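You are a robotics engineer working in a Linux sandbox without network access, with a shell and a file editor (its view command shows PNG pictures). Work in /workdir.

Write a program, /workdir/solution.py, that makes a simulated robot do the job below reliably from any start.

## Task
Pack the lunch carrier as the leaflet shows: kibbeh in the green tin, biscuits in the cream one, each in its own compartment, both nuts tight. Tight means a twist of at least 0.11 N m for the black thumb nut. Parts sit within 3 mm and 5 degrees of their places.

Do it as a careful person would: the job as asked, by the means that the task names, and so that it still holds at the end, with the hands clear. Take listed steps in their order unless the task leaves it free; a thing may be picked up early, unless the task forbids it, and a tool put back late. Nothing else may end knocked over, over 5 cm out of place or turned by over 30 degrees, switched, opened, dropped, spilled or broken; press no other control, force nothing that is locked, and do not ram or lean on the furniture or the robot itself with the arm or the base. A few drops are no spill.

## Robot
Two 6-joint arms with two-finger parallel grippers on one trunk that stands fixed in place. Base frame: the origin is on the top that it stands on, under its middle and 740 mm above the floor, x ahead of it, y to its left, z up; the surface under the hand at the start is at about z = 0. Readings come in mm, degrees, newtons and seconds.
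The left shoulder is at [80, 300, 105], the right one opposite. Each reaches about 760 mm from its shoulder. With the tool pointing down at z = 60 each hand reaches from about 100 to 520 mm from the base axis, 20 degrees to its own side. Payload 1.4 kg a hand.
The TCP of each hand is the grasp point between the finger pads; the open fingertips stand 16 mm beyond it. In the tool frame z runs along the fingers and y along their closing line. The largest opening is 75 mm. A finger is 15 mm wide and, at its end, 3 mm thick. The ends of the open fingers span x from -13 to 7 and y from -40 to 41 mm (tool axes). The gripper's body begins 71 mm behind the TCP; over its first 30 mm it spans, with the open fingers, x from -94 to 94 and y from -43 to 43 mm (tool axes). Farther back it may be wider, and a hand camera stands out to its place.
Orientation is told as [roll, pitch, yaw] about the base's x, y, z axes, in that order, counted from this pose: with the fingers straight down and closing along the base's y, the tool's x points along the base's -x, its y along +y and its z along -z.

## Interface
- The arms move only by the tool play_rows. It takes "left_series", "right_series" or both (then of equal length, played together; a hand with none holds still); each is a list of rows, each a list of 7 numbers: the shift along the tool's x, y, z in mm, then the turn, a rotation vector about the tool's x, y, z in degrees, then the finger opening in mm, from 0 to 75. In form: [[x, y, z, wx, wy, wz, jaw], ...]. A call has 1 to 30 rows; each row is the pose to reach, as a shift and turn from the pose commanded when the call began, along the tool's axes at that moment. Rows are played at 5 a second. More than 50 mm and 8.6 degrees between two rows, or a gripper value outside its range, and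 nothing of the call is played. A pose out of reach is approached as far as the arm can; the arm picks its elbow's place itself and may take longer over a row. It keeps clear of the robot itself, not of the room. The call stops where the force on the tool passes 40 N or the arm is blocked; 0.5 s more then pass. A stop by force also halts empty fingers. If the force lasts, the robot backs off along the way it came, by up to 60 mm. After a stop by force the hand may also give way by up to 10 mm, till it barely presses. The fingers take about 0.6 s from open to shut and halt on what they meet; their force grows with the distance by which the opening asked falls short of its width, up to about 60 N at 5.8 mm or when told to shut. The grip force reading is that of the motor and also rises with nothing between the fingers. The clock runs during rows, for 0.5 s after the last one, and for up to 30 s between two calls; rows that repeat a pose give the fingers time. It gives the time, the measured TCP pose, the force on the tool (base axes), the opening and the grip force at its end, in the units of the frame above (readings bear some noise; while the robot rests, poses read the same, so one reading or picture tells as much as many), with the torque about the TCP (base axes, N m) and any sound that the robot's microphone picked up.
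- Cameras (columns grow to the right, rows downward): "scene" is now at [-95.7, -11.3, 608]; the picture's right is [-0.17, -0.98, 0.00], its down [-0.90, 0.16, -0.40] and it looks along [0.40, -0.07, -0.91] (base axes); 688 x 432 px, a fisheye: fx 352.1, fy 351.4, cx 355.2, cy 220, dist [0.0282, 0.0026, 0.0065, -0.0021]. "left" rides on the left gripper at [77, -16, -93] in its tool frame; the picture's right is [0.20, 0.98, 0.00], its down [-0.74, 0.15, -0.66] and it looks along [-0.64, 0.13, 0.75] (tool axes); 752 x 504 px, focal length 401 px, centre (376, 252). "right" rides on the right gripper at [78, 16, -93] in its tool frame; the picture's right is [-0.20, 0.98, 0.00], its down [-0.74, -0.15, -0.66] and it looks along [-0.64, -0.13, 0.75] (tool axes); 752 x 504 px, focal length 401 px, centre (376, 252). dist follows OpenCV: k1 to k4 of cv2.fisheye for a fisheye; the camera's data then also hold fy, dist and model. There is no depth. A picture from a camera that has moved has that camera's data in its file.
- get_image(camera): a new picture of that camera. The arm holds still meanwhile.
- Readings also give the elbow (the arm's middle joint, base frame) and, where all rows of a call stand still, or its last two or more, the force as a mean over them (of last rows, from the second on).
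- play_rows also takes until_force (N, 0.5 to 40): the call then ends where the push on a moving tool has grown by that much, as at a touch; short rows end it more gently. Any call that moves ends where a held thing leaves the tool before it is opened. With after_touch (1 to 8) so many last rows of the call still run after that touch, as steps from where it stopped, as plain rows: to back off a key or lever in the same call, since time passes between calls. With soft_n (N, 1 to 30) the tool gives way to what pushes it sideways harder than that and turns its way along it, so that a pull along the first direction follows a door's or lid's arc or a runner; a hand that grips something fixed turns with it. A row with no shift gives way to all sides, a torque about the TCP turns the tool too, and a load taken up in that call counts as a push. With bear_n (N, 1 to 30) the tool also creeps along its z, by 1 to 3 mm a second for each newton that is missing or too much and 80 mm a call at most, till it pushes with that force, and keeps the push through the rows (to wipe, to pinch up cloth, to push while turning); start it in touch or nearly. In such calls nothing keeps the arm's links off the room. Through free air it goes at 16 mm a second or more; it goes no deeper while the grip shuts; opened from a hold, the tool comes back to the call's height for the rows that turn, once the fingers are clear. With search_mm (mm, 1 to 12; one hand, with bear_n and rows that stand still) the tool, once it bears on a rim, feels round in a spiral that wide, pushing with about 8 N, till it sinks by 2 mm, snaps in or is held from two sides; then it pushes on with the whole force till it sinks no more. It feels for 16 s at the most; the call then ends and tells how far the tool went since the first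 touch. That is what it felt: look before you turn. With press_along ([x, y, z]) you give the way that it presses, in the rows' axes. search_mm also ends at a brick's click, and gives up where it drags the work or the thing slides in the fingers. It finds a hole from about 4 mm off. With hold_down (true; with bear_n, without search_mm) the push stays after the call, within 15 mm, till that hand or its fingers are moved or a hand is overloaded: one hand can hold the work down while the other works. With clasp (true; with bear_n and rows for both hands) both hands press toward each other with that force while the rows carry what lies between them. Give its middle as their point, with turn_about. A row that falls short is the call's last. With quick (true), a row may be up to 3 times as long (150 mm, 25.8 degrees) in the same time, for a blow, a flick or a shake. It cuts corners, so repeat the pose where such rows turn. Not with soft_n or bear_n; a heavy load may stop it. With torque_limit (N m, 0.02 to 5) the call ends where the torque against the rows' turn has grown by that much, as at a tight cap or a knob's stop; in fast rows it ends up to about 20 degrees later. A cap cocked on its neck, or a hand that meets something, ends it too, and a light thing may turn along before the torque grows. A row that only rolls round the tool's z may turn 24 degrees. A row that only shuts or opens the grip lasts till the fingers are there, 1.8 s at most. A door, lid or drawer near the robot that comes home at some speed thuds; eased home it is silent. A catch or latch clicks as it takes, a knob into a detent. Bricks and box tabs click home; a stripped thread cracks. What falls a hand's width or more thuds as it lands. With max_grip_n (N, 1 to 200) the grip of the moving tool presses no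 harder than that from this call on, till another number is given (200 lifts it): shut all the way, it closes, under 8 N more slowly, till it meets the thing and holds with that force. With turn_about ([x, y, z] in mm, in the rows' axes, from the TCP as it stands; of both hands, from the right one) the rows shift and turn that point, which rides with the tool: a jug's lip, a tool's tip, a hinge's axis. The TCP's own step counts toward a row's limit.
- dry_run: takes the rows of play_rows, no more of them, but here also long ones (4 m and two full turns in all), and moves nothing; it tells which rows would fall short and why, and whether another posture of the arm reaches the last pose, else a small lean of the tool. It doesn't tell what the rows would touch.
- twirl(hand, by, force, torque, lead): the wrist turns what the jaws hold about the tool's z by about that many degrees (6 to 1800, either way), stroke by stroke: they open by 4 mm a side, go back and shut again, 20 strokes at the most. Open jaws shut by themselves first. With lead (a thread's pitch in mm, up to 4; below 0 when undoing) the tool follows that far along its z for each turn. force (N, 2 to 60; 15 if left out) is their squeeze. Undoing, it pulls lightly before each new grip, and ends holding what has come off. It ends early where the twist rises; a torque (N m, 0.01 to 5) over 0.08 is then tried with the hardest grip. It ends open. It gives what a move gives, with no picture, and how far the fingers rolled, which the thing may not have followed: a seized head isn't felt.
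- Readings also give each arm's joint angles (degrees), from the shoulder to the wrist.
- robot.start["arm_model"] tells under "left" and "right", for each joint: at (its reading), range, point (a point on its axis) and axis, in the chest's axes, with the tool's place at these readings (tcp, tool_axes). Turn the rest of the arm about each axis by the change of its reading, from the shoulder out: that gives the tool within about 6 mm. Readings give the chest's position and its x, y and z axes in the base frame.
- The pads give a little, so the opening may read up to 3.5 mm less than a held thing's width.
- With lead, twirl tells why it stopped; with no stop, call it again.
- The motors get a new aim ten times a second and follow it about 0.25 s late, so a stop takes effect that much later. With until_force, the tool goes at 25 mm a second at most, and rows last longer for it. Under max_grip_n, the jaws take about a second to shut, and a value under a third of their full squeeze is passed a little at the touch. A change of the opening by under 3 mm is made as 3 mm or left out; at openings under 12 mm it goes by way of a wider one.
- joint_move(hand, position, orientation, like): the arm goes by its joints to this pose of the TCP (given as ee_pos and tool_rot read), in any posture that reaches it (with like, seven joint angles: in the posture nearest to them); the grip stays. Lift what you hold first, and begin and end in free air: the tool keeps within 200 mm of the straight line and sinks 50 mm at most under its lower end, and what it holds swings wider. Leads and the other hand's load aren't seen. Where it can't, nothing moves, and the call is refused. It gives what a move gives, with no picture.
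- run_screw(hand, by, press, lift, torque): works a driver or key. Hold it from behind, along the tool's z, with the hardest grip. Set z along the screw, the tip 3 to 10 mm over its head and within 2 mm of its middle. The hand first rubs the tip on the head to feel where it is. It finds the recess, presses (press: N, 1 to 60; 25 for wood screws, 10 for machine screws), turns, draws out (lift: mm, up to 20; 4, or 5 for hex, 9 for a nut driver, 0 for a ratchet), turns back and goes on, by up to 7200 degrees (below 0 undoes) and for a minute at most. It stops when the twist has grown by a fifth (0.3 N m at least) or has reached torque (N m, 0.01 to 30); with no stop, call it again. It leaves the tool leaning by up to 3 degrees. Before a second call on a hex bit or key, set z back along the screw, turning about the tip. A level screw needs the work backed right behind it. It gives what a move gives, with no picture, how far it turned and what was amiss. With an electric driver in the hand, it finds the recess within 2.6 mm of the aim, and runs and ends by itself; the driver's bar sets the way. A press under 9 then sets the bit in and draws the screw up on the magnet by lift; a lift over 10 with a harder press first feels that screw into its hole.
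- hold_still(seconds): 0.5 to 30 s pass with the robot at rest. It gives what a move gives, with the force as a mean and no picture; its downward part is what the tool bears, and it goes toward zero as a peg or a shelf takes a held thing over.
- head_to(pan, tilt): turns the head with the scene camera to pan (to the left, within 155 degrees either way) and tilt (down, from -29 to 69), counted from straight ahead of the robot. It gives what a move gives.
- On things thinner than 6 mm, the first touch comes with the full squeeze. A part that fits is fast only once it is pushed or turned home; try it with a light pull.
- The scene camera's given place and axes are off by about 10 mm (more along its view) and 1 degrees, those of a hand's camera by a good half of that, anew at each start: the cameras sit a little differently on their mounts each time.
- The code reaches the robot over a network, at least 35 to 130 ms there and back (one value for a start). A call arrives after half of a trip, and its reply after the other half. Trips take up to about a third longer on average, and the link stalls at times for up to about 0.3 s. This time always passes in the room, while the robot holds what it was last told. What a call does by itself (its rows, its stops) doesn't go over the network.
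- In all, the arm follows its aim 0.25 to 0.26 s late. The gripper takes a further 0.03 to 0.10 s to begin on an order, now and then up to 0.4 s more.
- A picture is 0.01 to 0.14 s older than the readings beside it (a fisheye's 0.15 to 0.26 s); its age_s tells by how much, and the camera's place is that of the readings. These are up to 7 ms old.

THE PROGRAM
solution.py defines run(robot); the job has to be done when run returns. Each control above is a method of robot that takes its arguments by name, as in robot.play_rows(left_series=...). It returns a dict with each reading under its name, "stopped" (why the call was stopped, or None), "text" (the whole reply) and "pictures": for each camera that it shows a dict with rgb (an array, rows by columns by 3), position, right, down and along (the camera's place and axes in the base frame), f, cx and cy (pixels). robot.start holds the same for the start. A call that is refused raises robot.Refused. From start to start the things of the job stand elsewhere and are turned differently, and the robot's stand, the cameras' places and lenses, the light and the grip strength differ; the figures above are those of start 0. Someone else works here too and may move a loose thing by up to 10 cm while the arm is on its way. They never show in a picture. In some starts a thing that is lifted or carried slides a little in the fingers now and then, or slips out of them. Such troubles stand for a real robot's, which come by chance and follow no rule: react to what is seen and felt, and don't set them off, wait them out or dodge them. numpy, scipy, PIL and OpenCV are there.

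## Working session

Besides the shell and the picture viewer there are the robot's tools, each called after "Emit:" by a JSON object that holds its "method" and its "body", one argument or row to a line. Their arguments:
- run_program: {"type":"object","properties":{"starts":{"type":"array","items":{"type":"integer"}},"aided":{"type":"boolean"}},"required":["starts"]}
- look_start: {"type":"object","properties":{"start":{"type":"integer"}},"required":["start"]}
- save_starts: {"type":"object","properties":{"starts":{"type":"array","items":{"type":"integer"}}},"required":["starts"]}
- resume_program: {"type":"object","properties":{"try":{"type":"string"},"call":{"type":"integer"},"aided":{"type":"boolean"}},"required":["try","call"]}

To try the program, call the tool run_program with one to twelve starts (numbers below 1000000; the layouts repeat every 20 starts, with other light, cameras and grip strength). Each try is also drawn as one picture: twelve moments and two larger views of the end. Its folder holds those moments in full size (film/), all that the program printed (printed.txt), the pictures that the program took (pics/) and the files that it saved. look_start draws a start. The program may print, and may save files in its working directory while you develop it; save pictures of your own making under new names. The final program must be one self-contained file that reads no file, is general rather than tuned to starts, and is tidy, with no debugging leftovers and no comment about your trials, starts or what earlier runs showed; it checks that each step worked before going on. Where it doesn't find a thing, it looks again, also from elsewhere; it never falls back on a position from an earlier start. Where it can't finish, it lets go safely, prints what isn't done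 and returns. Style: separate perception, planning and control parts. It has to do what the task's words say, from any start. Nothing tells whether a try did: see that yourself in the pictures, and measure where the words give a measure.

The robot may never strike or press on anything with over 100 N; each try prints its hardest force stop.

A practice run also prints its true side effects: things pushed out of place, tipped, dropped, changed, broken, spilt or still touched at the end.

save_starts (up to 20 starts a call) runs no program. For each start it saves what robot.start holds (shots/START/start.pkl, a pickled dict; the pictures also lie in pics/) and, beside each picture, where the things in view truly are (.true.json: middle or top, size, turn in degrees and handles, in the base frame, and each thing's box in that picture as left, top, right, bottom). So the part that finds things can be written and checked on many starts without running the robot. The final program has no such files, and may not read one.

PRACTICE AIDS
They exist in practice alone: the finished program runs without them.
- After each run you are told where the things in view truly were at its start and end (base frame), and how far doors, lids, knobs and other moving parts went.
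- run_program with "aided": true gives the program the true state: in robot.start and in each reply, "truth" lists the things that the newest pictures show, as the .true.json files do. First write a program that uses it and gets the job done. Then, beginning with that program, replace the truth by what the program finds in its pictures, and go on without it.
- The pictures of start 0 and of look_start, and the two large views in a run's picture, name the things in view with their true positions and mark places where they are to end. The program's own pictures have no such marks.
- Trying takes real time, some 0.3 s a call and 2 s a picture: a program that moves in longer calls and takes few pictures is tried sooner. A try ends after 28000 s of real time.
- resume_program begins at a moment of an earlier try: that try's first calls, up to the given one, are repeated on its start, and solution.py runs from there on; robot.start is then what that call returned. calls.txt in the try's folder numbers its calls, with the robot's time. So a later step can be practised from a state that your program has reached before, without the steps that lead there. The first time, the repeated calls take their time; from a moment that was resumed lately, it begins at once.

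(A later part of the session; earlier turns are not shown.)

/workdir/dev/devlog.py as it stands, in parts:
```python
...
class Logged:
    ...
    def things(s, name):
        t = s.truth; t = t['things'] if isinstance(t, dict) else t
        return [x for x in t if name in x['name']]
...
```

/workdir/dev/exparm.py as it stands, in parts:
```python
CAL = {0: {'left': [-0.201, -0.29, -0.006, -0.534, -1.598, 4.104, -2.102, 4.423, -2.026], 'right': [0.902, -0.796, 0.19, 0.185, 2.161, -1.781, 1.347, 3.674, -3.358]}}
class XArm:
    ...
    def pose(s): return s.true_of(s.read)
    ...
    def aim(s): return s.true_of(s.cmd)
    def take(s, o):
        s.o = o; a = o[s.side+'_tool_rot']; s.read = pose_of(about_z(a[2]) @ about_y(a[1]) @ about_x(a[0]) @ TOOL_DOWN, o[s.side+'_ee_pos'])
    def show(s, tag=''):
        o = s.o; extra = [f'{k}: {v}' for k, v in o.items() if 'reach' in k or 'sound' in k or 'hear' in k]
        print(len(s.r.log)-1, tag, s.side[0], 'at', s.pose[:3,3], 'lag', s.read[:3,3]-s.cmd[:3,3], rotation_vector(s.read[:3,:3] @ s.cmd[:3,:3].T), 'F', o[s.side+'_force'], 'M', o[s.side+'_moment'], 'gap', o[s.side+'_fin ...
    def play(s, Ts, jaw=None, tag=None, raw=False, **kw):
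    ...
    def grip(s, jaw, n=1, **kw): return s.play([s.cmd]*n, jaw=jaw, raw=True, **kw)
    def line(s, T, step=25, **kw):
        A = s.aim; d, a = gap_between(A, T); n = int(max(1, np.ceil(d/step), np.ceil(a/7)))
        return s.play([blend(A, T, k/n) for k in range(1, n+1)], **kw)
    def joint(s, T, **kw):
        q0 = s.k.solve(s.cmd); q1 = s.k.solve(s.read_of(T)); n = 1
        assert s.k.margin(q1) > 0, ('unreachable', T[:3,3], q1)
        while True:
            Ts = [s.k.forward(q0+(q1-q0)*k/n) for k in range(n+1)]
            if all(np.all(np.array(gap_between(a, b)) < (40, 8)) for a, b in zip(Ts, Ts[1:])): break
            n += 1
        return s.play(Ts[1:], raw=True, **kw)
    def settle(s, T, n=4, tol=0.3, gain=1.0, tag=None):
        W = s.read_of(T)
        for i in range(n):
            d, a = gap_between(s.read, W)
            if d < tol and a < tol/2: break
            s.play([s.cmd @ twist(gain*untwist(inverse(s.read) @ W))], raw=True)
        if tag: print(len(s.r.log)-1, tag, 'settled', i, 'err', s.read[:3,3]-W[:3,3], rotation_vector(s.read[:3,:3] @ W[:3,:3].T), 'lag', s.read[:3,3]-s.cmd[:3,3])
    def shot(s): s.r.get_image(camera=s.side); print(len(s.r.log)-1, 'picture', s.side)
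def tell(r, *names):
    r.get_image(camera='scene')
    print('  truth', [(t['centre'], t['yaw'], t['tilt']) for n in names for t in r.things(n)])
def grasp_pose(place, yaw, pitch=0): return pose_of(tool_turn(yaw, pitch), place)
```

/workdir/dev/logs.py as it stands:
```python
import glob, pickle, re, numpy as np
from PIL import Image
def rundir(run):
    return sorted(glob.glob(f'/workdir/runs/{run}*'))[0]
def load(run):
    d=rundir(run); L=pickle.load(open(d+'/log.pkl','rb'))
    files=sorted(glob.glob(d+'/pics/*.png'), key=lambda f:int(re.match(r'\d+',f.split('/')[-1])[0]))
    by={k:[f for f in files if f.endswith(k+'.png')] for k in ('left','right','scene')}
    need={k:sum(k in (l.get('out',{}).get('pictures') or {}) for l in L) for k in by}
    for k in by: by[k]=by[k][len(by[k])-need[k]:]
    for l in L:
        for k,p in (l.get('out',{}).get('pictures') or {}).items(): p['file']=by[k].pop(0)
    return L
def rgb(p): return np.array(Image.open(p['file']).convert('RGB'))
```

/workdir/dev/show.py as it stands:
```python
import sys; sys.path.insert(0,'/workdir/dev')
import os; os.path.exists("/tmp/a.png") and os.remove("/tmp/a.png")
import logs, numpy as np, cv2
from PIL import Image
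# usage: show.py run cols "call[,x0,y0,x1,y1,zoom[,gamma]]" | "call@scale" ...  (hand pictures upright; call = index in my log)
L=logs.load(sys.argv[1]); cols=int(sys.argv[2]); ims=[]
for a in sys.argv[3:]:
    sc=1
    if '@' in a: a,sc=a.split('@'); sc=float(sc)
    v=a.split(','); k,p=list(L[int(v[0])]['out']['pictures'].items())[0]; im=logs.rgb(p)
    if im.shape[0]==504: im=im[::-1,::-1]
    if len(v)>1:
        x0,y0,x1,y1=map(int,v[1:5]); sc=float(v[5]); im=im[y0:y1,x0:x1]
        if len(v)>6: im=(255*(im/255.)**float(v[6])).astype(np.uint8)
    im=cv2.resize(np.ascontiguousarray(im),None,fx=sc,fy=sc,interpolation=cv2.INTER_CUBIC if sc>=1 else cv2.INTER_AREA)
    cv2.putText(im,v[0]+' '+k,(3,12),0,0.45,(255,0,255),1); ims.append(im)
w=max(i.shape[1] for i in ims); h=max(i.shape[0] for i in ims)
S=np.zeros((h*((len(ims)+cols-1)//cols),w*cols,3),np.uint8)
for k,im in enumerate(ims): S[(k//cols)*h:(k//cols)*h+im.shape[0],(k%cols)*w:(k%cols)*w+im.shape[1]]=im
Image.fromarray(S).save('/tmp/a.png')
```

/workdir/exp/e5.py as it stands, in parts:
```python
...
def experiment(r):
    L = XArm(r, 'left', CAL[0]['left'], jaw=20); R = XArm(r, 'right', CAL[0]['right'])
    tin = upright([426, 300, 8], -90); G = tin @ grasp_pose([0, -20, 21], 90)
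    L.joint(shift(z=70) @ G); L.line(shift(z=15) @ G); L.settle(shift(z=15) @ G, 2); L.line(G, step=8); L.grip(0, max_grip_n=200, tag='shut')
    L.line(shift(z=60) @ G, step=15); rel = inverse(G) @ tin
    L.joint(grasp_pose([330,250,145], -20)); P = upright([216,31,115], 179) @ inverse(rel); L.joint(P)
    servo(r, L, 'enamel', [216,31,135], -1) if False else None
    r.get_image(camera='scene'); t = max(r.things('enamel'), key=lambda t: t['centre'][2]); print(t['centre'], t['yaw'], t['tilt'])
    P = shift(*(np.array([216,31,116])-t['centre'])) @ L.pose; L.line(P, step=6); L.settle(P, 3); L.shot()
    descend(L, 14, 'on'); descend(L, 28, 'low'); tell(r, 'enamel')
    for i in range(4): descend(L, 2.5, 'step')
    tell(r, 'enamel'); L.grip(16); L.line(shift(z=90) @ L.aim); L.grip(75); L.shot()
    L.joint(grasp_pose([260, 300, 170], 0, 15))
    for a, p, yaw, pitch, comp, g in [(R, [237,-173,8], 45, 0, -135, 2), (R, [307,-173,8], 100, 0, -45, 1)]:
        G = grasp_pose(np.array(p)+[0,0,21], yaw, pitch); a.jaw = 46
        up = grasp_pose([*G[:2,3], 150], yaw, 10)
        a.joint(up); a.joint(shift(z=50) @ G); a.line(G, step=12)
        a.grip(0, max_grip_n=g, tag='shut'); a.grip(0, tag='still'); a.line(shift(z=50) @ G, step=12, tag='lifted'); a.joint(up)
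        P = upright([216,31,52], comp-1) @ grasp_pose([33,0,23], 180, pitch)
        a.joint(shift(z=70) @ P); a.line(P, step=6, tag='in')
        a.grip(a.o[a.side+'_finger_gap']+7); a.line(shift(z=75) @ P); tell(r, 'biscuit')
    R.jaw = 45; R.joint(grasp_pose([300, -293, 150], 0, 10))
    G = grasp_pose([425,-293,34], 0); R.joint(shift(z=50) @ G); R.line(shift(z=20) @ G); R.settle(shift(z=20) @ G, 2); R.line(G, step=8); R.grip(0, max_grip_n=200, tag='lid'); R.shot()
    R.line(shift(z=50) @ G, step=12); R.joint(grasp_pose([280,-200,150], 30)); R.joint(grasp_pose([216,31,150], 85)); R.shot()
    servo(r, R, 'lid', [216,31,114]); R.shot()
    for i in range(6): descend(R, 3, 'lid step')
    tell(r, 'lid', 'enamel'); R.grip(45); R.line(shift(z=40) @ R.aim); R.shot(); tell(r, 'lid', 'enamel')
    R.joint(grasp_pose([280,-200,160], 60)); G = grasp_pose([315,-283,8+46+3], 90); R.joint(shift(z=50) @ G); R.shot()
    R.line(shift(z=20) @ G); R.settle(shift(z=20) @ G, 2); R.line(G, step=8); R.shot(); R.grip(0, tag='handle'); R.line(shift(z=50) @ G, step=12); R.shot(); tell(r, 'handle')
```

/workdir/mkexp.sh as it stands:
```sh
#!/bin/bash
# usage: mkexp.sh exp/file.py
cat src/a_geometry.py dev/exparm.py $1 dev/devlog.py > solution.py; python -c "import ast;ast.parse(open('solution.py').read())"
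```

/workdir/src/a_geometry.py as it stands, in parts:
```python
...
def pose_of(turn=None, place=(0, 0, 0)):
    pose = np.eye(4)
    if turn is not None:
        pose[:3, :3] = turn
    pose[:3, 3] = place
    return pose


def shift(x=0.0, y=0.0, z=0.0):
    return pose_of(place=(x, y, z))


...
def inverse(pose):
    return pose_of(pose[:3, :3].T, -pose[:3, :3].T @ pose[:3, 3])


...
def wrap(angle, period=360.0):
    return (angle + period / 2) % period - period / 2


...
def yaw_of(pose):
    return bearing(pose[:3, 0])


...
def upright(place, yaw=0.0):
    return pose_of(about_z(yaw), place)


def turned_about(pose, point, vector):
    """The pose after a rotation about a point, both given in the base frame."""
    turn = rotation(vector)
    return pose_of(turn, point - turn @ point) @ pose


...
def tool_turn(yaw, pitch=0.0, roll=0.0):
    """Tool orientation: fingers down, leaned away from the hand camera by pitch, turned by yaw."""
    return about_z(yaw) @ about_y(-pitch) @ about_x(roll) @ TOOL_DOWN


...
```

Emit:
{"method": "run_program", "body": {
  "starts": [0],
  "aided": true
}}

```text
start 0: the program ran to its end; ended at 150 s after 149 calls; force stops 0; side effects: maamoul broken; maamoul broken; picture: runs/013_start0/film.png
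truly, at the start (base frame, mm): lunch carrier frame middle [216.0, 31.0, 56.0], turned -1.0 degrees; enamel tin middle [256.0, 302.0, 28.0], turned 120.0 degrees; enamel tin middle [426.0, 300.0, 28.0], turned -90.0 degrees; kibbeh ball middle [154.0, -101.0, 13.0], turned -18.0 degrees; maamoul biscuit middle [237.0, -173.0, 21.0], turned -90.0 degrees; kibbeh ball middle [307.0, -108.0, 21.0], turned -90.0 degrees; maamoul biscuit middle [307.0, -173.0, 21.0], turned -90.0 degrees; kibbeh ball middle [400.0, 0.0, 13.0], turned 87.0 degrees; maamoul biscuit middle [401.0, -169.0, 21.0], turned -36.0 degrees; kibbeh ball middle [472.0, 25.0, 13.0], turned -31.0 degrees; maamoul biscuit middle [419.0, 132.0, 13.0], turned -26.0 degrees; carrier lid middle [425.0, -293.0, 22.0], turned -90.0 degrees; carrying handle middle [315.0, -283.0, 35.0], turned -90.0 degrees; black thumb nut middle [252.0, -255.0, 18.0], turned 6.0 degrees; black thumb nut middle [205.0, -327.0, 18.0], turned -176.0 degrees; tin board middle [350.0, 300.0, 4.0], turned -90.0 degrees
truly, at the end (base frame, mm): lunch carrier frame middle [216.0, 31.0, 56.0], turned -1.0 degrees; enamel tin middle [256.0, 302.0, 28.0], turned 120.0 degrees; enamel tin middle [426.0, 300.0, 28.0], turned -90.0 degrees; kibbeh ball middle [156.0, -102.0, 13.0], turned -15.0 degrees; maamoul biscuit middle [7600.0, -5750.0, -60727.0], turned -90.0 degrees; kibbeh ball middle [307.0, -109.0, 21.0], turned -91.0 degrees; maamoul biscuit middle [308.0, -175.0, 21.0], turned -90.0 degrees; maamoul biscuit middle [7600.0, -9750.0, -60727.0], turned -36.0 degrees; maamoul biscuit middle [419.0, 132.0, 13.0], turned -26.0 degrees; carrier lid middle [425.0, -293.0, 22.0], turned -90.0 degrees; carrying handle middle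 [315.0, -283.0, 35.0], turned -90.0 degrees; black thumb nut middle [252.0, -255.0, 18.0], turned 6.0 degrees; black thumb nut middle [205.0, -327.0, 18.0], turned -176.0 degrees; tin board middle [350.0, 300.0, 4.0], turned -90.0 degrees; pastry board middle [345.0, -228.0, 4.0], turned -90.0 degrees; yellow t-shirt middle [310.0, 567.0, 36.0], its own corners (two of the hem, then the upper outer ends) [[241.0, 573.0, 1.0], [304.0, 562.0, 1.0], [367.0, 506.0, 12.0], [251.0, 623.0, 4.0]], the middle of its top edge [396.0, 564.0, 2.0], 17% lying open

 [237, -173, 8] 21 34.5:35.0/0.0 34.0:34.0/0.1 33.5:34.0/0.1 33.0:33.0/0.0 32.5:32.3/2.6 32.0:31.8/13.7 16  r at [ 236.5 -173.8   29.3] lag [-0.5 -0.8  0.3] [-0.2  0.  -0.2] F [0.6, -0.2, -0.2] M [-0.03, -0.01, -0.02] gap 31.6 0.1 stopped in row 1 (right hand): the held thing left the tool; the commanded pose is now the measured one heard: crash
31.5:31.6/0.1 17 picture right

 [237, -173, 8] 18 34.5:34.7/0.1 34.0:33.7/0.2 33.5:33.7/0.1 33.0:32.8/0.1 32.5:32.8/0.0 32.0:31.6/0.0 31.5:31.6/0.1 31.0:30.7/0.0 38 picture right

 [307, -173, 8] 25 34.5:34.7/0.6 34.0:33.7/0.0 33.5:33.7/0.0 33.0:32.8/0.0 32.5:32.8/0.1 32.0:32.1/2.4 31.5:31.9/4.6 31.0:31.8/5.3 30.5:31.6/7.8 61 picture right

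 [401, -169, 8] 21 34.5:34.6/0.0 34.0:33.7/0.7 33.5:33.7/0.1 33.0:33.3/3.1 32.5:33.0/3.7 77  r at [ 400.1 -169.2   28.7] lag [-0.9 -0.2 -0.3] [0.2 0.  0.1] F [-2.2, -0.6, -1.7] M [0.04, -0.04, 0.02] gap 30.9 0.1 stopped in row 1 (right hand): the held thing left the tool; the commanded pose is now the measured one heard: crash
32.0:30.9/0.1 78 picture right

 [307, -108, 8] 21 34.5:34.9/0.0 34.0:33.9/0.0 33.5:33.9/0.1 33.0:32.9/0.4 32.5:32.9/0.1 32.0:32.2/2.1 31.5:31.6/3.4 31.0:31.4/4.8 30.5:31.4/5.8 30.0:30.7/10.5 29.5:30.2/12.4 105 picture right

 [307, -108, 8] 21 34.5:34.3/0.1 34.0:34.3/0.1 33.5:33.5/0.2 33.0:33.5/0.8 32.5:32.8/1.9 32.0:32.2/3.3 31.5:31.9/3.6 124 picture right

 [154, -101, 0] 25 34.5:34.9/0.1 34.0:33.9/0.1 33.5:33.9/0.1 33.0:32.9/0.0 32.5:32.9/0.0 32.0:32.1/1.4 31.5:31.5/1.9 31.0:30.5/7.6 146  r at [ 155.4 -102.3   25.4] lag [ 1.4 -1.3  0.4] [-0.1  0.2 -0. ] F [-0.1, 0.1, -0.8] M [-0.02, 0.0, 0.0] gap 30.4 8.5 stopped in row 1 (right hand): the held thing left the tool; the commanded pose is now the measured one
30.5:30.4/8.5 147 picture right
```

```bash
cd /workdir
cat > exp/common.py <<'EOF'
def top(r, name):
    r.get_image(camera='scene'); return max(r.things(name), key=lambda t: t['centre'][2])
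def servo(r, a, name, goal, yaw=None, n=2):
    for i in range(n):
        t = top(r, name); d = np.array(goal)-t['centre']; P = shift(*d) @ a.pose
        if yaw is not None: P = turned_about(P, np.array(goal, float), [0,0,wrap(yaw-t['yaw'], 180)])
        print('  servo', d, t['yaw'], t['tilt']); a.line(P, step=8); a.settle(P, 2)
def descend(a, dz, tag=None, step=4):
    a.line(shift(z=-dz) @ a.aim, step=step, tag=tag)
def gentle(a, j0=34.5, **kw):
    for j in np.arange(j0, 28, -0.5):
        a.grip(38.5); o = a.grip(j, **kw)
        if o['stopped'] or o[a.side+'_finger_force'] > 1.5: break
    print((float(j), o[a.side+'_finger_gap'], o[a.side+'_finger_force']), end=' ')
def put_tin(r, L, tin, z):
    G = tin @ grasp_pose([0, -20, 21], 90); L.jaw = 20
    L.joint(shift(z=70) @ G); L.line(shift(z=15) @ G); L.settle(shift(z=15) @ G, 2); L.line(G, step=8); L.grip(0)
    L.line(shift(z=60) @ G, step=15); rel = inverse(G) @ tin
    L.joint(grasp_pose([290,250,145], -20)); L.joint(upright([216,31,115], 179) @ inverse(rel))
    servo(r, L, 'enamel', [216,31,116], -1); descend(L, 14, step=2); descend(L, 82-z+1, 'low')
    L.grip(16); L.line(shift(z=125-z) @ L.aim); L.joint(grasp_pose([260, 300, 170], 0, 15))
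EOF
cat > exp/e9.py <<'EOF'
def experiment(r):
    L = XArm(r, 'left', CAL[0]['left'], jaw=20); R = XArm(r, 'right', CAL[0]['right'])
    rng = np.random.default_rng(1)
    for p in ([237,-173,8], [401,-169,8]):
        for k in range(6):
            G = grasp_pose(np.array(p)+[0,0,20+rng.uniform(-2,2)], rng.uniform(20,60), rng.uniform(0,20)); R.jaw = 46
            R.joint(shift(z=40) @ G); R.line(G, step=12); gentle(R, 34.5+rng.uniform(0,.5), max_grip_n=3 if k % 2 else 200); R.grip(46); R.line(shift(z=40) @ G)
    R.grip(46, max_grip_n=200); R.joint(grasp_pose([300, -293, 150], 0, 10)); print()
    put_tin(r, L, upright([256, 302, 8], -60), 8); put_tin(r, L, upright([426, 300, 8], -90), 48); tell(r, 'enamel', 'frame')
    G = grasp_pose([425,-293,34], 0, 10); R.joint(shift(z=50) @ G); R.line(shift(z=20) @ G); R.settle(shift(z=20) @ G, 2); R.line(G, step=8); R.grip(0, tag='lid'); R.shot()
    R.line(shift(z=50) @ G, step=12); R.joint(grasp_pose([280,-200,150], 30, 10)); R.joint(grasp_pose([216,31,150], 85, 10)); R.shot()
    servo(r, R, 'lid', [216,31,108]); R.shot()
    for i in range(5): descend(R, 3, 'lid step')
    tell(r, 'lid', 'enamel'); R.grip(45); R.line(shift(z=40) @ R.aim); R.shot(); tell(r, 'lid', 'enamel')
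    R.joint(grasp_pose([280,-200,160], 60, 10)); G = grasp_pose([315,-283,8+46+3], 90); R.joint(shift(z=50) @ G); R.shot()
    R.line(shift(z=20) @ G); R.settle(shift(z=20) @ G, 2); R.line(G, step=8); R.shot(); R.grip(0, tag='handle'); R.line(shift(z=50) @ G, step=12); R.shot(); tell(r, 'handle')
EOF
sed -i 's#dev/exparm.py \$1#dev/exparm.py exp/common.py $1#' mkexp.sh; ./mkexp.sh exp/e9.py
```

```text
(no output)
```

Emit:
{"method": "run_program", "body": {
  "starts": [0],
  "aided": true
}}

```text
start 0: the program ran to its end; ended at 243 s after 247 calls; force stops 0; side effects: lunch handle is still touched; picture: runs/014_start0/film.png
truly, at the start (base frame, mm): lunch carrier frame middle [216.0, 31.0, 56.0], turned -1.0 degrees; enamel tin middle [256.0, 302.0, 28.0], turned 120.0 degrees; enamel tin middle [426.0, 300.0, 28.0], turned -90.0 degrees; kibbeh ball middle [154.0, -101.0, 13.0], turned -18.0 degrees; maamoul biscuit middle [237.0, -173.0, 21.0], turned -90.0 degrees; kibbeh ball middle [307.0, -108.0, 21.0], turned -90.0 degrees; maamoul biscuit middle [307.0, -173.0, 21.0], turned -90.0 degrees; kibbeh ball middle [400.0, 0.0, 13.0], turned 87.0 degrees; maamoul biscuit middle [401.0, -169.0, 21.0], turned -36.0 degrees; kibbeh ball middle [472.0, 25.0, 13.0], turned -31.0 degrees; maamoul biscuit middle [419.0, 132.0, 13.0], turned -26.0 degrees; carrier lid middle [425.0, -293.0, 22.0], turned -90.0 degrees; carrying handle middle [315.0, -283.0, 35.0], turned -90.0 degrees; black thumb nut middle [252.0, -255.0, 18.0], turned 6.0 degrees; black thumb nut middle [205.0, -327.0, 18.0], turned -176.0 degrees; tin board middle [350.0, 300.0, 4.0], turned -90.0 degrees
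truly, at the end (base frame, mm): lunch carrier frame middle [216.0, 31.0, 56.0], turned -1.0 degrees; enamel tin middle [216.0, 31.0, 28.0], turned -1.0 degrees; enamel tin middle [215.0, 31.0, 68.0], turned 179.0 degrees; kibbeh ball middle [154.0, -101.0, 13.0], turned -18.0 degrees; maamoul biscuit middle [237.0, -174.0, 21.0], turned -92.0 degrees; kibbeh ball middle [307.0, -108.0, 21.0], turned -90.0 degrees; maamoul biscuit middle [307.0, -173.0, 21.0], turned -90.0 degrees; kibbeh ball middle [400.0, 0.0, 13.0], turned 87.0 degrees; maamoul biscuit middle [402.0, -170.0, 21.0], turned -35.0 degrees; kibbeh ball middle [472.0, 25.0, 13.0], turned -31.0 degrees; maamoul biscuit middle [419.0, 132.0, 13.0], turned -26.0 degrees; carrier lid middle [215.0, 30.0, 96.0], turned -7.0 degrees; carrying handle middle [317.0, -283.0, 84.0], turned -90.0 degrees; black thumb nut middle [252.0, -255.0, 18.0], turned 6.0 degrees; black thumb nut middle [205.0, -327.0, 18.0], turned -176.0 degrees; pastry board middle [345.0, -228.0, 4.0], turned -90.0 degrees
(33.47432472356862, 33.5, 2.1) (32.704599568184584, 32.2, 3.2) (31.76907165660964, 31.9, 3.3) (33.72674894474033, 32.8, 4.8) (32.131156670220925, 32.2, 2.4) (32.99036859990062, 32.1, 4.3) (33.138445602022685, 33.3, 2.4) (33.057932806235385, 32.9, 9.3) (32.95864885239545, 33.3, 2.3) (33.03117478957494, 32.2, 5.3) (33.63004872386861, 33.5, 1.6) (32.87651510385109, 32.3, 3.0) 
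  servo [  6.   0. -15.] -1.0 1
  servo [-1.  0. -1.] -1.0 1
179 low l at [217.4  51.1  31.8] lag [-1.2 -0.8  1.4] [-0.2  0.2  0.1] F [0.5, -0.6, 3.1] M [-0.2, 0.04, -0.01] gap 2.2 59.7 
  servo [  4.   2. -15.] 179.0 1
  servo [0. 0. 1.] 179.0 1
201 low l at [218.6  51.9  73. ] lag [ 0.  -1.1  0.2] [-0.2  0.   0. ] F [0.7, -2.1, 2.7] M [-0.22, 0.04, 0.0] gap 2.2 60.0 
  truth [([216.0, 31.0, 28.0], -1.0, 0), ([216.0, 32.0, 68.0], 179.0, 0), ([216.0, 31.0, 56.0], -1.0, 0)]
211 lid r at [ 424.9 -293.5   35. ] lag [-0.1 -0.5  1.1] [ 0.  -0.3  0.1] F [1.7, 0.0, 1.7] M [0.07, 0.09, 0.01] gap 21.0 60.0 
212 picture right
216 picture right
  servo [  0.  -3. -25.] -6.0 1
  servo [-1.  1.  1.] -7.0 1
225 picture right
226 lid step r at [215.1  29.4 121.7] lag [ 0.3  1.2 -0.6] [ 0. -0. -0.] F [2.2, 3.3, 0.5] M [-0.06, -0.03, 0.01] gap 21.0 60.0 
227 lid step r at [215.4  28.8 117.8] lag [ 0.6  0.5 -1.5] [-0.1  0.  -0.1] F [0.4, 1.8, 0.5] M [0.01, 0.0, -0.01] gap 21.0 60.4 
228 lid step r at [215.   28.6 116.3] lag [0.2 0.4 0. ] [-0.1  0.  -0. ] F [3.2, 4.9, -0.1] M [-0.02, 0.02, 0.0] gap 21.0 60.0 
229 lid step r at [215.   28.7 114.4] lag [0.2 0.5 1.1] [ 0.1 -0.  -0.1] F [2.0, 4.2, 1.5] M [0.01, 0.09, -0.01] gap 21.0 60.4 
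230 lid step r at [214.9  28.5 113.3] lag [0.1 0.3 3. ] [ 0.3 -0.  -0.1] F [2.2, 2.3, 7.8] M [0.06, 0.31, -0.01] gap 21.0 59.5 
  truth [([216.0, 30.0, 97.0], -7.0, 1), ([216.0, 31.0, 28.0], -1.0, 0), ([216.0, 31.0, 68.0], 179.0, 0)]
234 picture right
  truth [([215.0, 30.0, 96.0], -7.0, 0), ([216.0, 31.0, 28.0], -1.0, 0), ([215.0, 31.0, 68.0], 179.0, 0)]
238 picture right
243 picture right
244 handle r at [ 315.1 -283.5   57.2] lag [ 0.1 -0.5  0.2] [-0.2  0.2  0. ] F [0.2, 1.0, 0.5] M [-0.03, 0.02, 0.02] gap 14.7 59.9 
246 picture right
  truth [([317.0, -283.0, 84.0], -90.0, 0)]
```

```bash
cd /workdir; python dev/show.py 014 3 212@0.66 225@0.66 234@0.66 238@0.66 243@0.66 246@0.66
```

```text
(no output)
```

View /tmp/a.png

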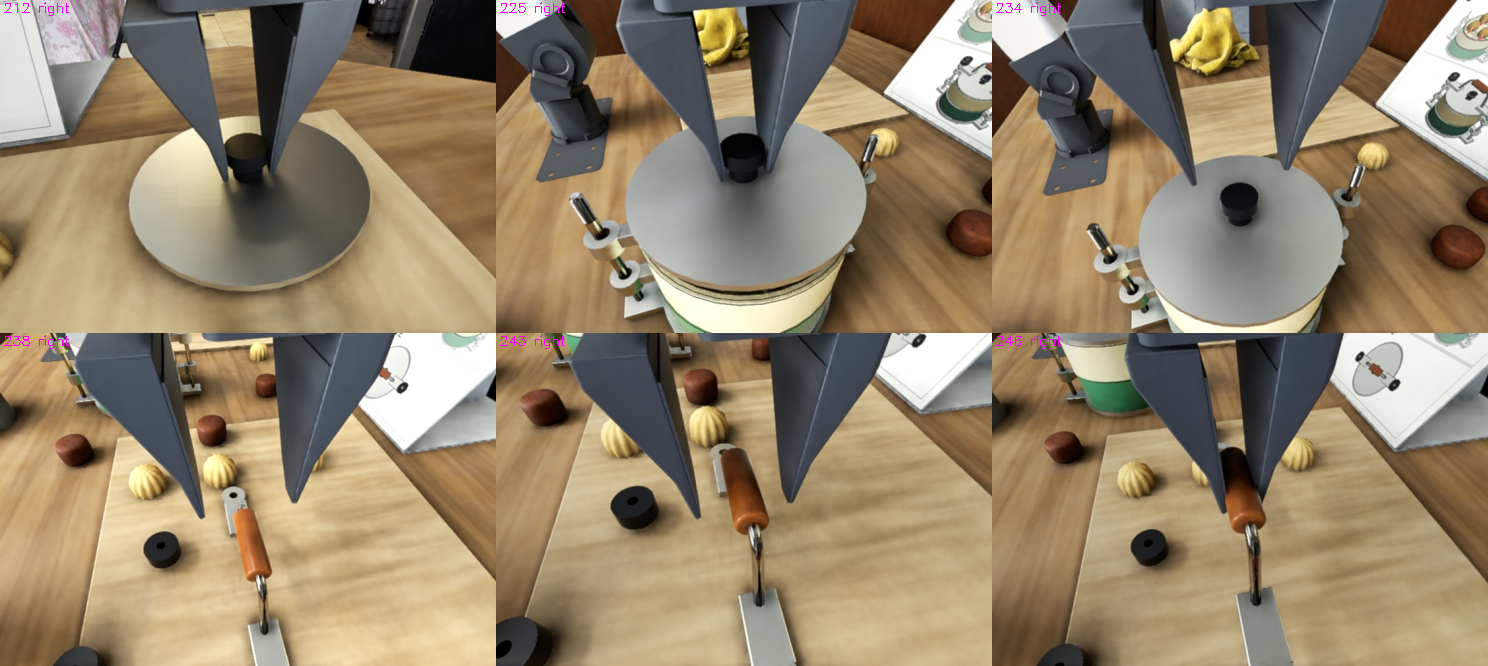

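```bash
cd /workdir
cat > exp/e10.py <<'EOF'
def experiment(r):
    L = XArm(r, 'left', CAL[0]['left'], jaw=16); R = XArm(r, 'right', CAL[0]['right'], jaw=45)
    H = upright([315,-283,8], -90); rel = pose_of(tool_turn(0, 5, 15), [0,0,49]); G = H @ rel
    R.joint(grasp_pose([280,-250,160], 0, 10)); R.joint(shift(z=50) @ G)
    R.line(shift(z=20) @ G); R.settle(shift(z=20) @ G, 2); R.line(G, step=8); R.grip(0, tag='handle'); R.line(shift(z=60) @ G, step=12); R.shot(); tell(r, 'handle')
    R.joint(grasp_pose([260,-150,175], 0, 15)); P = upright([216,31,122], -1) @ rel
    R.joint(shift(-60, -20) @ P); R.shot(); R.line(P); R.shot()
    servo(r, R, 'handle', [216,31,116+27], -1); descend(R, 10, 'on', 2); tell(r, 'handle')
    descend(R, 12, 'low')
    for i in range(2): descend(R, 2.5, 'step')
    tell(r, 'handle', 'lid', 'frame'); R.grip(40); R.line(shift(z=30) @ R.aim); R.shot(); tell(r, 'handle')
    R.joint(grasp_pose([260,-150,175], 0, 15))
    G = grasp_pose([252,-255,8+19+4], 10); R.joint(shift(z=50) @ G); R.shot(); R.line(shift(z=15) @ G); R.settle(shift(z=15) @ G, 2); R.line(G, step=8); R.grip(0, tag='nut'); R.line(shift(z=60) @ G); R.shot(); tell(r, 'nut')
    R.joint(grasp_pose([220,-150,150], 40)); R.joint(grasp_pose([138,32,145], 90)); R.shot()
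    servo(r, R, 'nut', [138,32,115+9.5]); R.shot()
    L.jaw = 75; L.joint(grasp_pose([330,230,170], -110, 25)); L.shot()
EOF
./mkexp.sh exp/e10.py
```

```text
(no output)
```

Emit:
{"method": "resume_program", "body": {
  "try": "014_start0",
  "call": 234,
  "aided": true
}}

```text
start 0: the program ran to its end; ended at 279 s after 56 calls; force stops 0; side effects: lunch nut is still touched; picture: runs/015_start0/film.png
truly, at the start (base frame, mm): lunch carrier frame middle [216.0, 31.0, 56.0], turned -1.0 degrees; enamel tin middle [256.0, 302.0, 28.0], turned 120.0 degrees; enamel tin middle [426.0, 300.0, 28.0], turned -90.0 degrees; kibbeh ball middle [154.0, -101.0, 13.0], turned -18.0 degrees; maamoul biscuit middle [237.0, -173.0, 21.0], turned -90.0 degrees; kibbeh ball middle [307.0, -108.0, 21.0], turned -90.0 degrees; maamoul biscuit middle [307.0, -173.0, 21.0], turned -90.0 degrees; kibbeh ball middle [400.0, 0.0, 13.0], turned 87.0 degrees; maamoul biscuit middle [401.0, -169.0, 21.0], turned -36.0 degrees; kibbeh ball middle [472.0, 25.0, 13.0], turned -31.0 degrees; maamoul biscuit middle [419.0, 132.0, 13.0], turned -26.0 degrees; carrier lid middle [425.0, -293.0, 22.0], turned -90.0 degrees; carrying handle middle [315.0, -283.0, 35.0], turned -90.0 degrees; black thumb nut middle [252.0, -255.0, 18.0], turned 6.0 degrees; black thumb nut middle [205.0, -327.0, 18.0], turned -176.0 degrees; tin board middle [350.0, 300.0, 4.0], turned -90.0 degrees
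truly, at the end (base frame, mm): lunch carrier frame middle [216.0, 31.0, 56.0], turned -1.0 degrees; enamel tin middle [216.0, 31.0, 28.0], turned -1.0 degrees; enamel tin middle [215.0, 31.0, 68.0], turned 179.0 degrees; kibbeh ball middle [154.0, -101.0, 13.0], turned -18.0 degrees; maamoul biscuit middle [237.0, -174.0, 21.0], turned -92.0 degrees; kibbeh ball middle [307.0, -108.0, 21.0], turned -90.0 degrees; maamoul biscuit middle [307.0, -173.0, 21.0], turned -90.0 degrees; maamoul biscuit middle [419.0, 132.0, 13.0], turned -26.0 degrees; carrier lid middle [215.0, 30.0, 96.0], turned -7.0 degrees; carrying handle middle [215.0, 31.0, 120.0], turned 0.0 degrees; black thumb nut middle [138.0, 32.0, 125.0], turned 86.0 degrees; tin board middle [350.0, 300.0, 4.0], turned -90.0 degrees; yellow t-shirt middle [310.0, 567.0, 36.0], its own corners (two of the hem, then the upper outer ends) [[241.0, 573.0, 1.0], [304.0, 562.0, 1.0], [367.0, 506.0, 12.0], [251.0, 623.0, 4.0]], the middle of its top edge [396.0, 564.0, 2.0], 17% lying open; pastry board middle [345.0, -228.0, 4.0], turned -90.0 degrees; lunch carrier leaflet middle [615.0, 40.0, 133.0], turned -90.0 degrees
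7 handle r at [ 315.7 -282.5   59.6] lag [0.7 0.4 2.6] [ 0.  -0.1  0.1] F [-0.3, -0.7, -0.5] M [0.02, 0.01, -0.02] gap 14.6 59.8 
9 picture right
  truth [([317.0, -283.0, 94.0], -89.0, 1)]
13 picture right
15 picture right
  servo [ 2.  0. -1.] 0.0 2
  servo [ 1. -1. -1.] -1.0 2
24 on r at [216.6  29.1 161. ] lag [-0.8  0.3  1.4] [-0.   0.1  0. ] F [1.6, 2.6, 2.0] M [-0.04, -0.01, -0.06] gap 14.4 59.8 
  truth [([216.0, 31.0, 131.0], -1.0, 2)]
26 low r at [216.4  29.3 150.1] lag [-1.1  0.5  2.5] [0.2 0.2 0. ] F [0.8, 0.9, 2.0] M [-0.01, -0.1, -0.07] gap 14.4 59.8 
27 step r at [216.5  29.1 149.3] lag [-1.   0.3  4.2] [0.2 0.1 0. ] F [-0.1, 0.3, 4.7] M [-0.09, -0.22, -0.11] gap 14.4 60.0 
28 step r at [215.8  29.2 148.8] lag [-1.6  0.5  6.2] [0.5 0.1 0. ] F [1.2, 0.1, 10.6] M [-0.13, -0.21, -0.09] gap 14.4 59.7 
  truth [([216.0, 31.0, 120.0], 0.0, 1), ([215.0, 30.0, 96.0], -7.0, 0), ([216.0, 31.0, 56.0], -1.0, 0)]
32 picture right
  truth [([215.0, 31.0, 120.0], 0.0, 1)]
36 picture right
41 nut r at [ 252.8 -256.1   33.9] lag [ 0.8 -1.1  2.9] [-0.1 -0.1 -0. ] F [-1.7, 0.3, 2.4] M [0.02, -0.04, 0.0] gap 25.1 60.5 
43 picture right
  truth [([253.0, -254.0, 76.0], 6.0, 0), ([205.0, -327.0, 18.0], -176.0, 0)]
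47 picture right
  servo [ 0.  -3.   0.5] 86.0 1
  servo [ 1.   0.  -0.5] 86.0 1
56 picture right
Traceback (most recent call last):
  File "solution.py", line 293, in run
    try: experiment(r)
         ~~~~~~~~~~^^^
  File "solution.py", line 265, in experiment
    L.jaw = 75; L.joint(grasp_pose([330,230,170], -110, 25)); L.shot()
                ~~~~~~~^^^^^^^^^^^^^^^^^^^^^^^^^^^^^^^^^^^^^
  File "solution.py", line 211, in joint
    assert s.k.margin(q1) > 0, ('unreachable', T[:3,3], q1)
           ^^^^^^^^^^^^^^^^^^
AssertionError: ('unreachable', array([330., 230., 170.]), array([   9.4,    5.7,   87.6,   92.5,   67.1, -106. ]))
```

```bash
cd /workdir; python dev/show.py 015 3 13@0.66 15@0.66 32@0.66 36@0.66 47@0.66 56@0.66; tail -1 runs/015_start0/calls.txt
```

```text
290 279.4 s get_image
```

View /tmp/a.png

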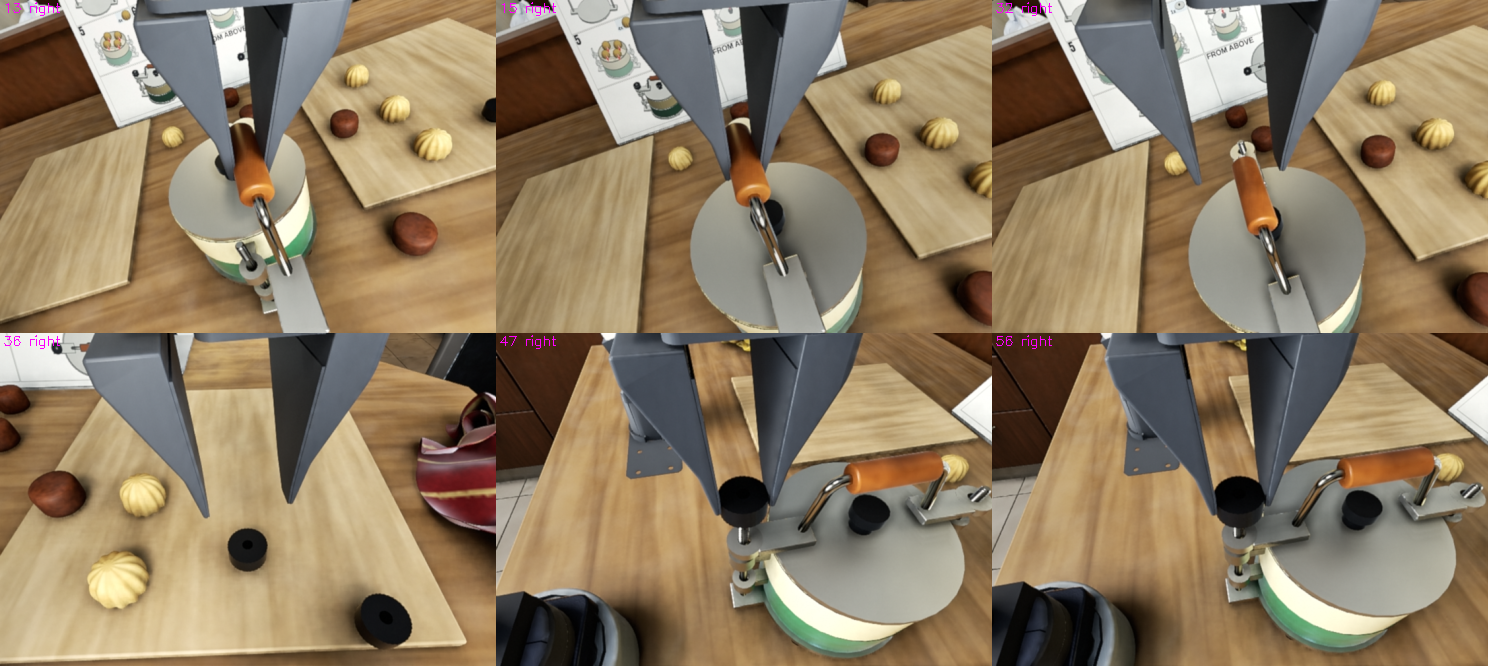

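```bash
cd /workdir
cat > exp/e11.py <<'EOF'
def nut(r): t = top(r, 'nut'); F = r.things('frame')[0]; print('   nut', t['centre'], t['yaw'], t['tilt'], 'frame', F['centre'], F['yaw'], F['tilt'])
def experiment(r):
    R = XArm(r, 'right', CAL[0]['right'], jaw=0); nut(r)
    for i in range(5): descend(R, 1.5, 'step'); nut(r)
    for i in range(3):
        o = r.twirl(hand='right', by=180, force=20, lead=1.0); R.take(o); R.cmd = R.read.copy(); R.show('twirl'); print(o['text'].split('head pan')[1][20:]); nut(r)
    R.shot()
EOF
./mkexp.sh exp/e11.py
```

```text
(no output)
```

Emit:
{"method": "resume_program", "body": {
  "try": "015_start0",
  "call": 290,
  "aided": true
}}

```text
start 0: the program ran to its end; ended at 420 s after 18 calls; force stops 0; side effects: lunch handle is still touched; picture: runs/016_start0/film.png
truly, at the start (base frame, mm): lunch carrier frame middle [216.0, 31.0, 56.0], turned -1.0 degrees; enamel tin middle [256.0, 302.0, 28.0], turned 120.0 degrees; enamel tin middle [426.0, 300.0, 28.0], turned -90.0 degrees; kibbeh ball middle [154.0, -101.0, 13.0], turned -18.0 degrees; maamoul biscuit middle [237.0, -173.0, 21.0], turned -90.0 degrees; kibbeh ball middle [307.0, -108.0, 21.0], turned -90.0 degrees; maamoul biscuit middle [307.0, -173.0, 21.0], turned -90.0 degrees; kibbeh ball middle [400.0, 0.0, 13.0], turned 87.0 degrees; maamoul biscuit middle [401.0, -169.0, 21.0], turned -36.0 degrees; kibbeh ball middle [472.0, 25.0, 13.0], turned -31.0 degrees; maamoul biscuit middle [419.0, 132.0, 13.0], turned -26.0 degrees; carrier lid middle [425.0, -293.0, 22.0], turned -90.0 degrees; carrying handle middle [315.0, -283.0, 35.0], turned -90.0 degrees; black thumb nut middle [252.0, -255.0, 18.0], turned 6.0 degrees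; black thumb nut middle [205.0, -327.0, 18.0], turned -176.0 degrees; tin board middle [350.0, 300.0, 4.0], turned -90.0 degrees
truly, at the end (base frame, mm): lunch carrier frame middle [215.0, 32.0, 56.0], turned -1.0 degrees; enamel tin middle [215.0, 32.0, 28.0], turned -1.0 degrees; enamel tin middle [214.0, 32.0, 68.0], turned 179.0 degrees; kibbeh ball middle [154.0, -101.0, 13.0], turned -18.0 degrees; maamoul biscuit middle [237.0, -174.0, 21.0], turned -92.0 degrees; kibbeh ball middle [307.0, -108.0, 21.0], turned -90.0 degrees; maamoul biscuit middle [307.0, -173.0, 21.0], turned -90.0 degrees; kibbeh ball middle [400.0, 0.0, 13.0], turned 87.0 degrees; maamoul biscuit middle [402.0, -170.0, 21.0], turned -35.0 degrees; kibbeh ball middle [472.0, 25.0, 13.0], turned -31.0 degrees; maamoul biscuit middle [419.0, 132.0, 13.0], turned -26.0 degrees; carrier lid middle [214.0, 31.0, 96.0], turned -6.0 degrees; carrying handle middle [216.0, 39.0, 121.0], turned -1.0 degrees; black thumb nut middle [137.0, 33.0, 113.0], turned -44.0 degrees; black thumb nut middle [205.0, -327.0, 18.0], turned -176.0 degrees; tin board middle [350.0, 300.0, 4.0], turned -90.0 degrees
   nut [138.0, 32.0, 124.0] 86.0 1 frame [216.0, 31.0, 56.0] -1.0 0
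2 step r at [138.2  29.4 145.9] lag [ 0.  -0.6 -0.7] [0. 0. 0.] F [0.6, 4.3, 1.9] M [-0.04, 0.03, -0.01] gap 24.9 59.8 
   nut [138.0, 31.0, 123.0] 86.0 1 frame [216.0, 31.0, 56.0] -1.0 0
4 step r at [138.2  30.  144.9] lag [ 0.   0.  -0.2] [0. 0. 0.] F [1.0, 2.1, 0.9] M [0.0, 0.01, 0.03] gap 24.9 60.4 
   nut [138.0, 32.0, 122.0] 86.0 1 frame [216.0, 31.0, 56.0] -1.0 0
6 step r at [138.2  30.  144.2] lag [0.  0.  0.6] [ 0.2 -0.1 -0. ] F [0.7, 4.2, 2.6] M [-0.04, 0.04, 0.0] gap 24.9 59.9 
   nut [138.0, 32.0, 121.0] 86.0 1 frame [216.0, 31.0, 56.0] -1.0 0
8 step r at [138.3  30.3 142.8] lag [0.1 0.4 0.7] [ 0.3 -0.1 -0. ] F [0.7, 0.6, 1.9] M [-0.02, 0.0, 0.0] gap 24.9 60.2 
   nut [138.0, 32.0, 120.0] 86.0 1 frame [216.0, 31.0, 56.0] -1.0 0
10 step r at [137.9  30.4 140.2] lag [-0.3  0.5 -0.4] [ 0.2 -0.  -0. ] F [0.1, 0.3, 0.8] M [-0.02, 0.03, 0.01] gap 24.9 60.1 
   nut [138.0, 32.0, 117.0] 86.0 1 frame [216.0, 31.0, 56.0] -1.0 0
12 twirl r at [136.3  31.9 136.8] lag [0. 0. 0.] [0. 0. 0.] F [1.1, 1.0, 0.4] M [-0.04, -0.01, 0.04] gap 25.1 16.3 the arm has no room for the strokes
]
fingers rolled: 113.0
strokes: 5
stopped: the arm has no room for the strokes
   nut [137.0, 32.0, 113.0] -26.0 0 frame [215.0, 31.0, 56.0] -1.0 0
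14 twirl r at [137.   31.4 138.4] lag [0. 0. 0.] [0. 0. 0.] F [1.9, 5.5, 1.6] M [-0.13, 0.03, 0.07] gap 24.8 16.2 the arm has no room for the strokes
]
fingers rolled: 17.0
strokes: 3
stopped: the arm has no room for the strokes
   nut [137.0, 32.0, 113.0] -42.0 0 frame [215.0, 31.0, 56.0] -1.0 0
16 twirl r at [130.5  24.7 120.2] lag [0. 0. 0.] [0. 0. 0.] F [-2.3, -1.6, 1.8] M [0.03, -0.12, -0.03] gap 74.8 0.0 
]
fingers rolled: 3.0
strokes: 3
   nut [137.0, 33.0, 113.0] -44.0 0 frame [215.0, 32.0, 56.0] -1.0 0
18 picture right
```

```bash
cd /workdir; cat > exp/e12.py <<'EOF'
def nut(r): t = top(r, 'nut'); F = r.things('frame')[0]; H = r.things('handle')[0]; print('   nut', t['centre'], t['yaw'], t['tilt'], 'frame', F['centre'], F['yaw'], F['tilt'], 'handle', H['centre'], H['tilt'])
def experiment(r):
    R = XArm(r, 'right', CAL[0]['right'], jaw=0)
    descend(R, 9, 'step', 2)
    for i in range(4): descend(R, 1.5, 'step')
    nut(r); c = R.pose[:3,3].copy(); c[2] -= 0.5
    at = lambda yaw, z: grasp_pose([c[0], c[1], z], yaw)
    z = c[2]
    R.play([at(90, z)], jaw=36); R.play([at(y, z) for y in np.arange(98, 161, 8)], jaw=36)
    for k in range(22):
        R.play([at(160, z)], jaw=22)
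        o = R.play([at(y, z-(160-y)/360) for y in np.arange(152, 69, -8)], torque_limit=0.12); print(k, np.round(R.pose[:3,3]-c,1), round(yaw_of(R.pose)), o['right_force'], o['right_moment'], o['right_finger_force'], end=' '); nut(r)
        if o['stopped']: break
        z -= 88/360; R.play([at(72, z)], jaw=36); R.play([at(y, z) for y in np.arange(80, 161, 8)])
    R.grip(0)
    for k in range(14):
        o = R.play([turned_about(R.aim, R.aim[:3,3], [0,0,-2.5])]); print(round(yaw_of(R.aim),1), round(yaw_of(R.pose),1), o['right_force'], o['right_moment'], o.get('heard'), end=' '); nut(r)
EOF
./mkexp.sh exp/e12.py
```

```text
(no output)
```

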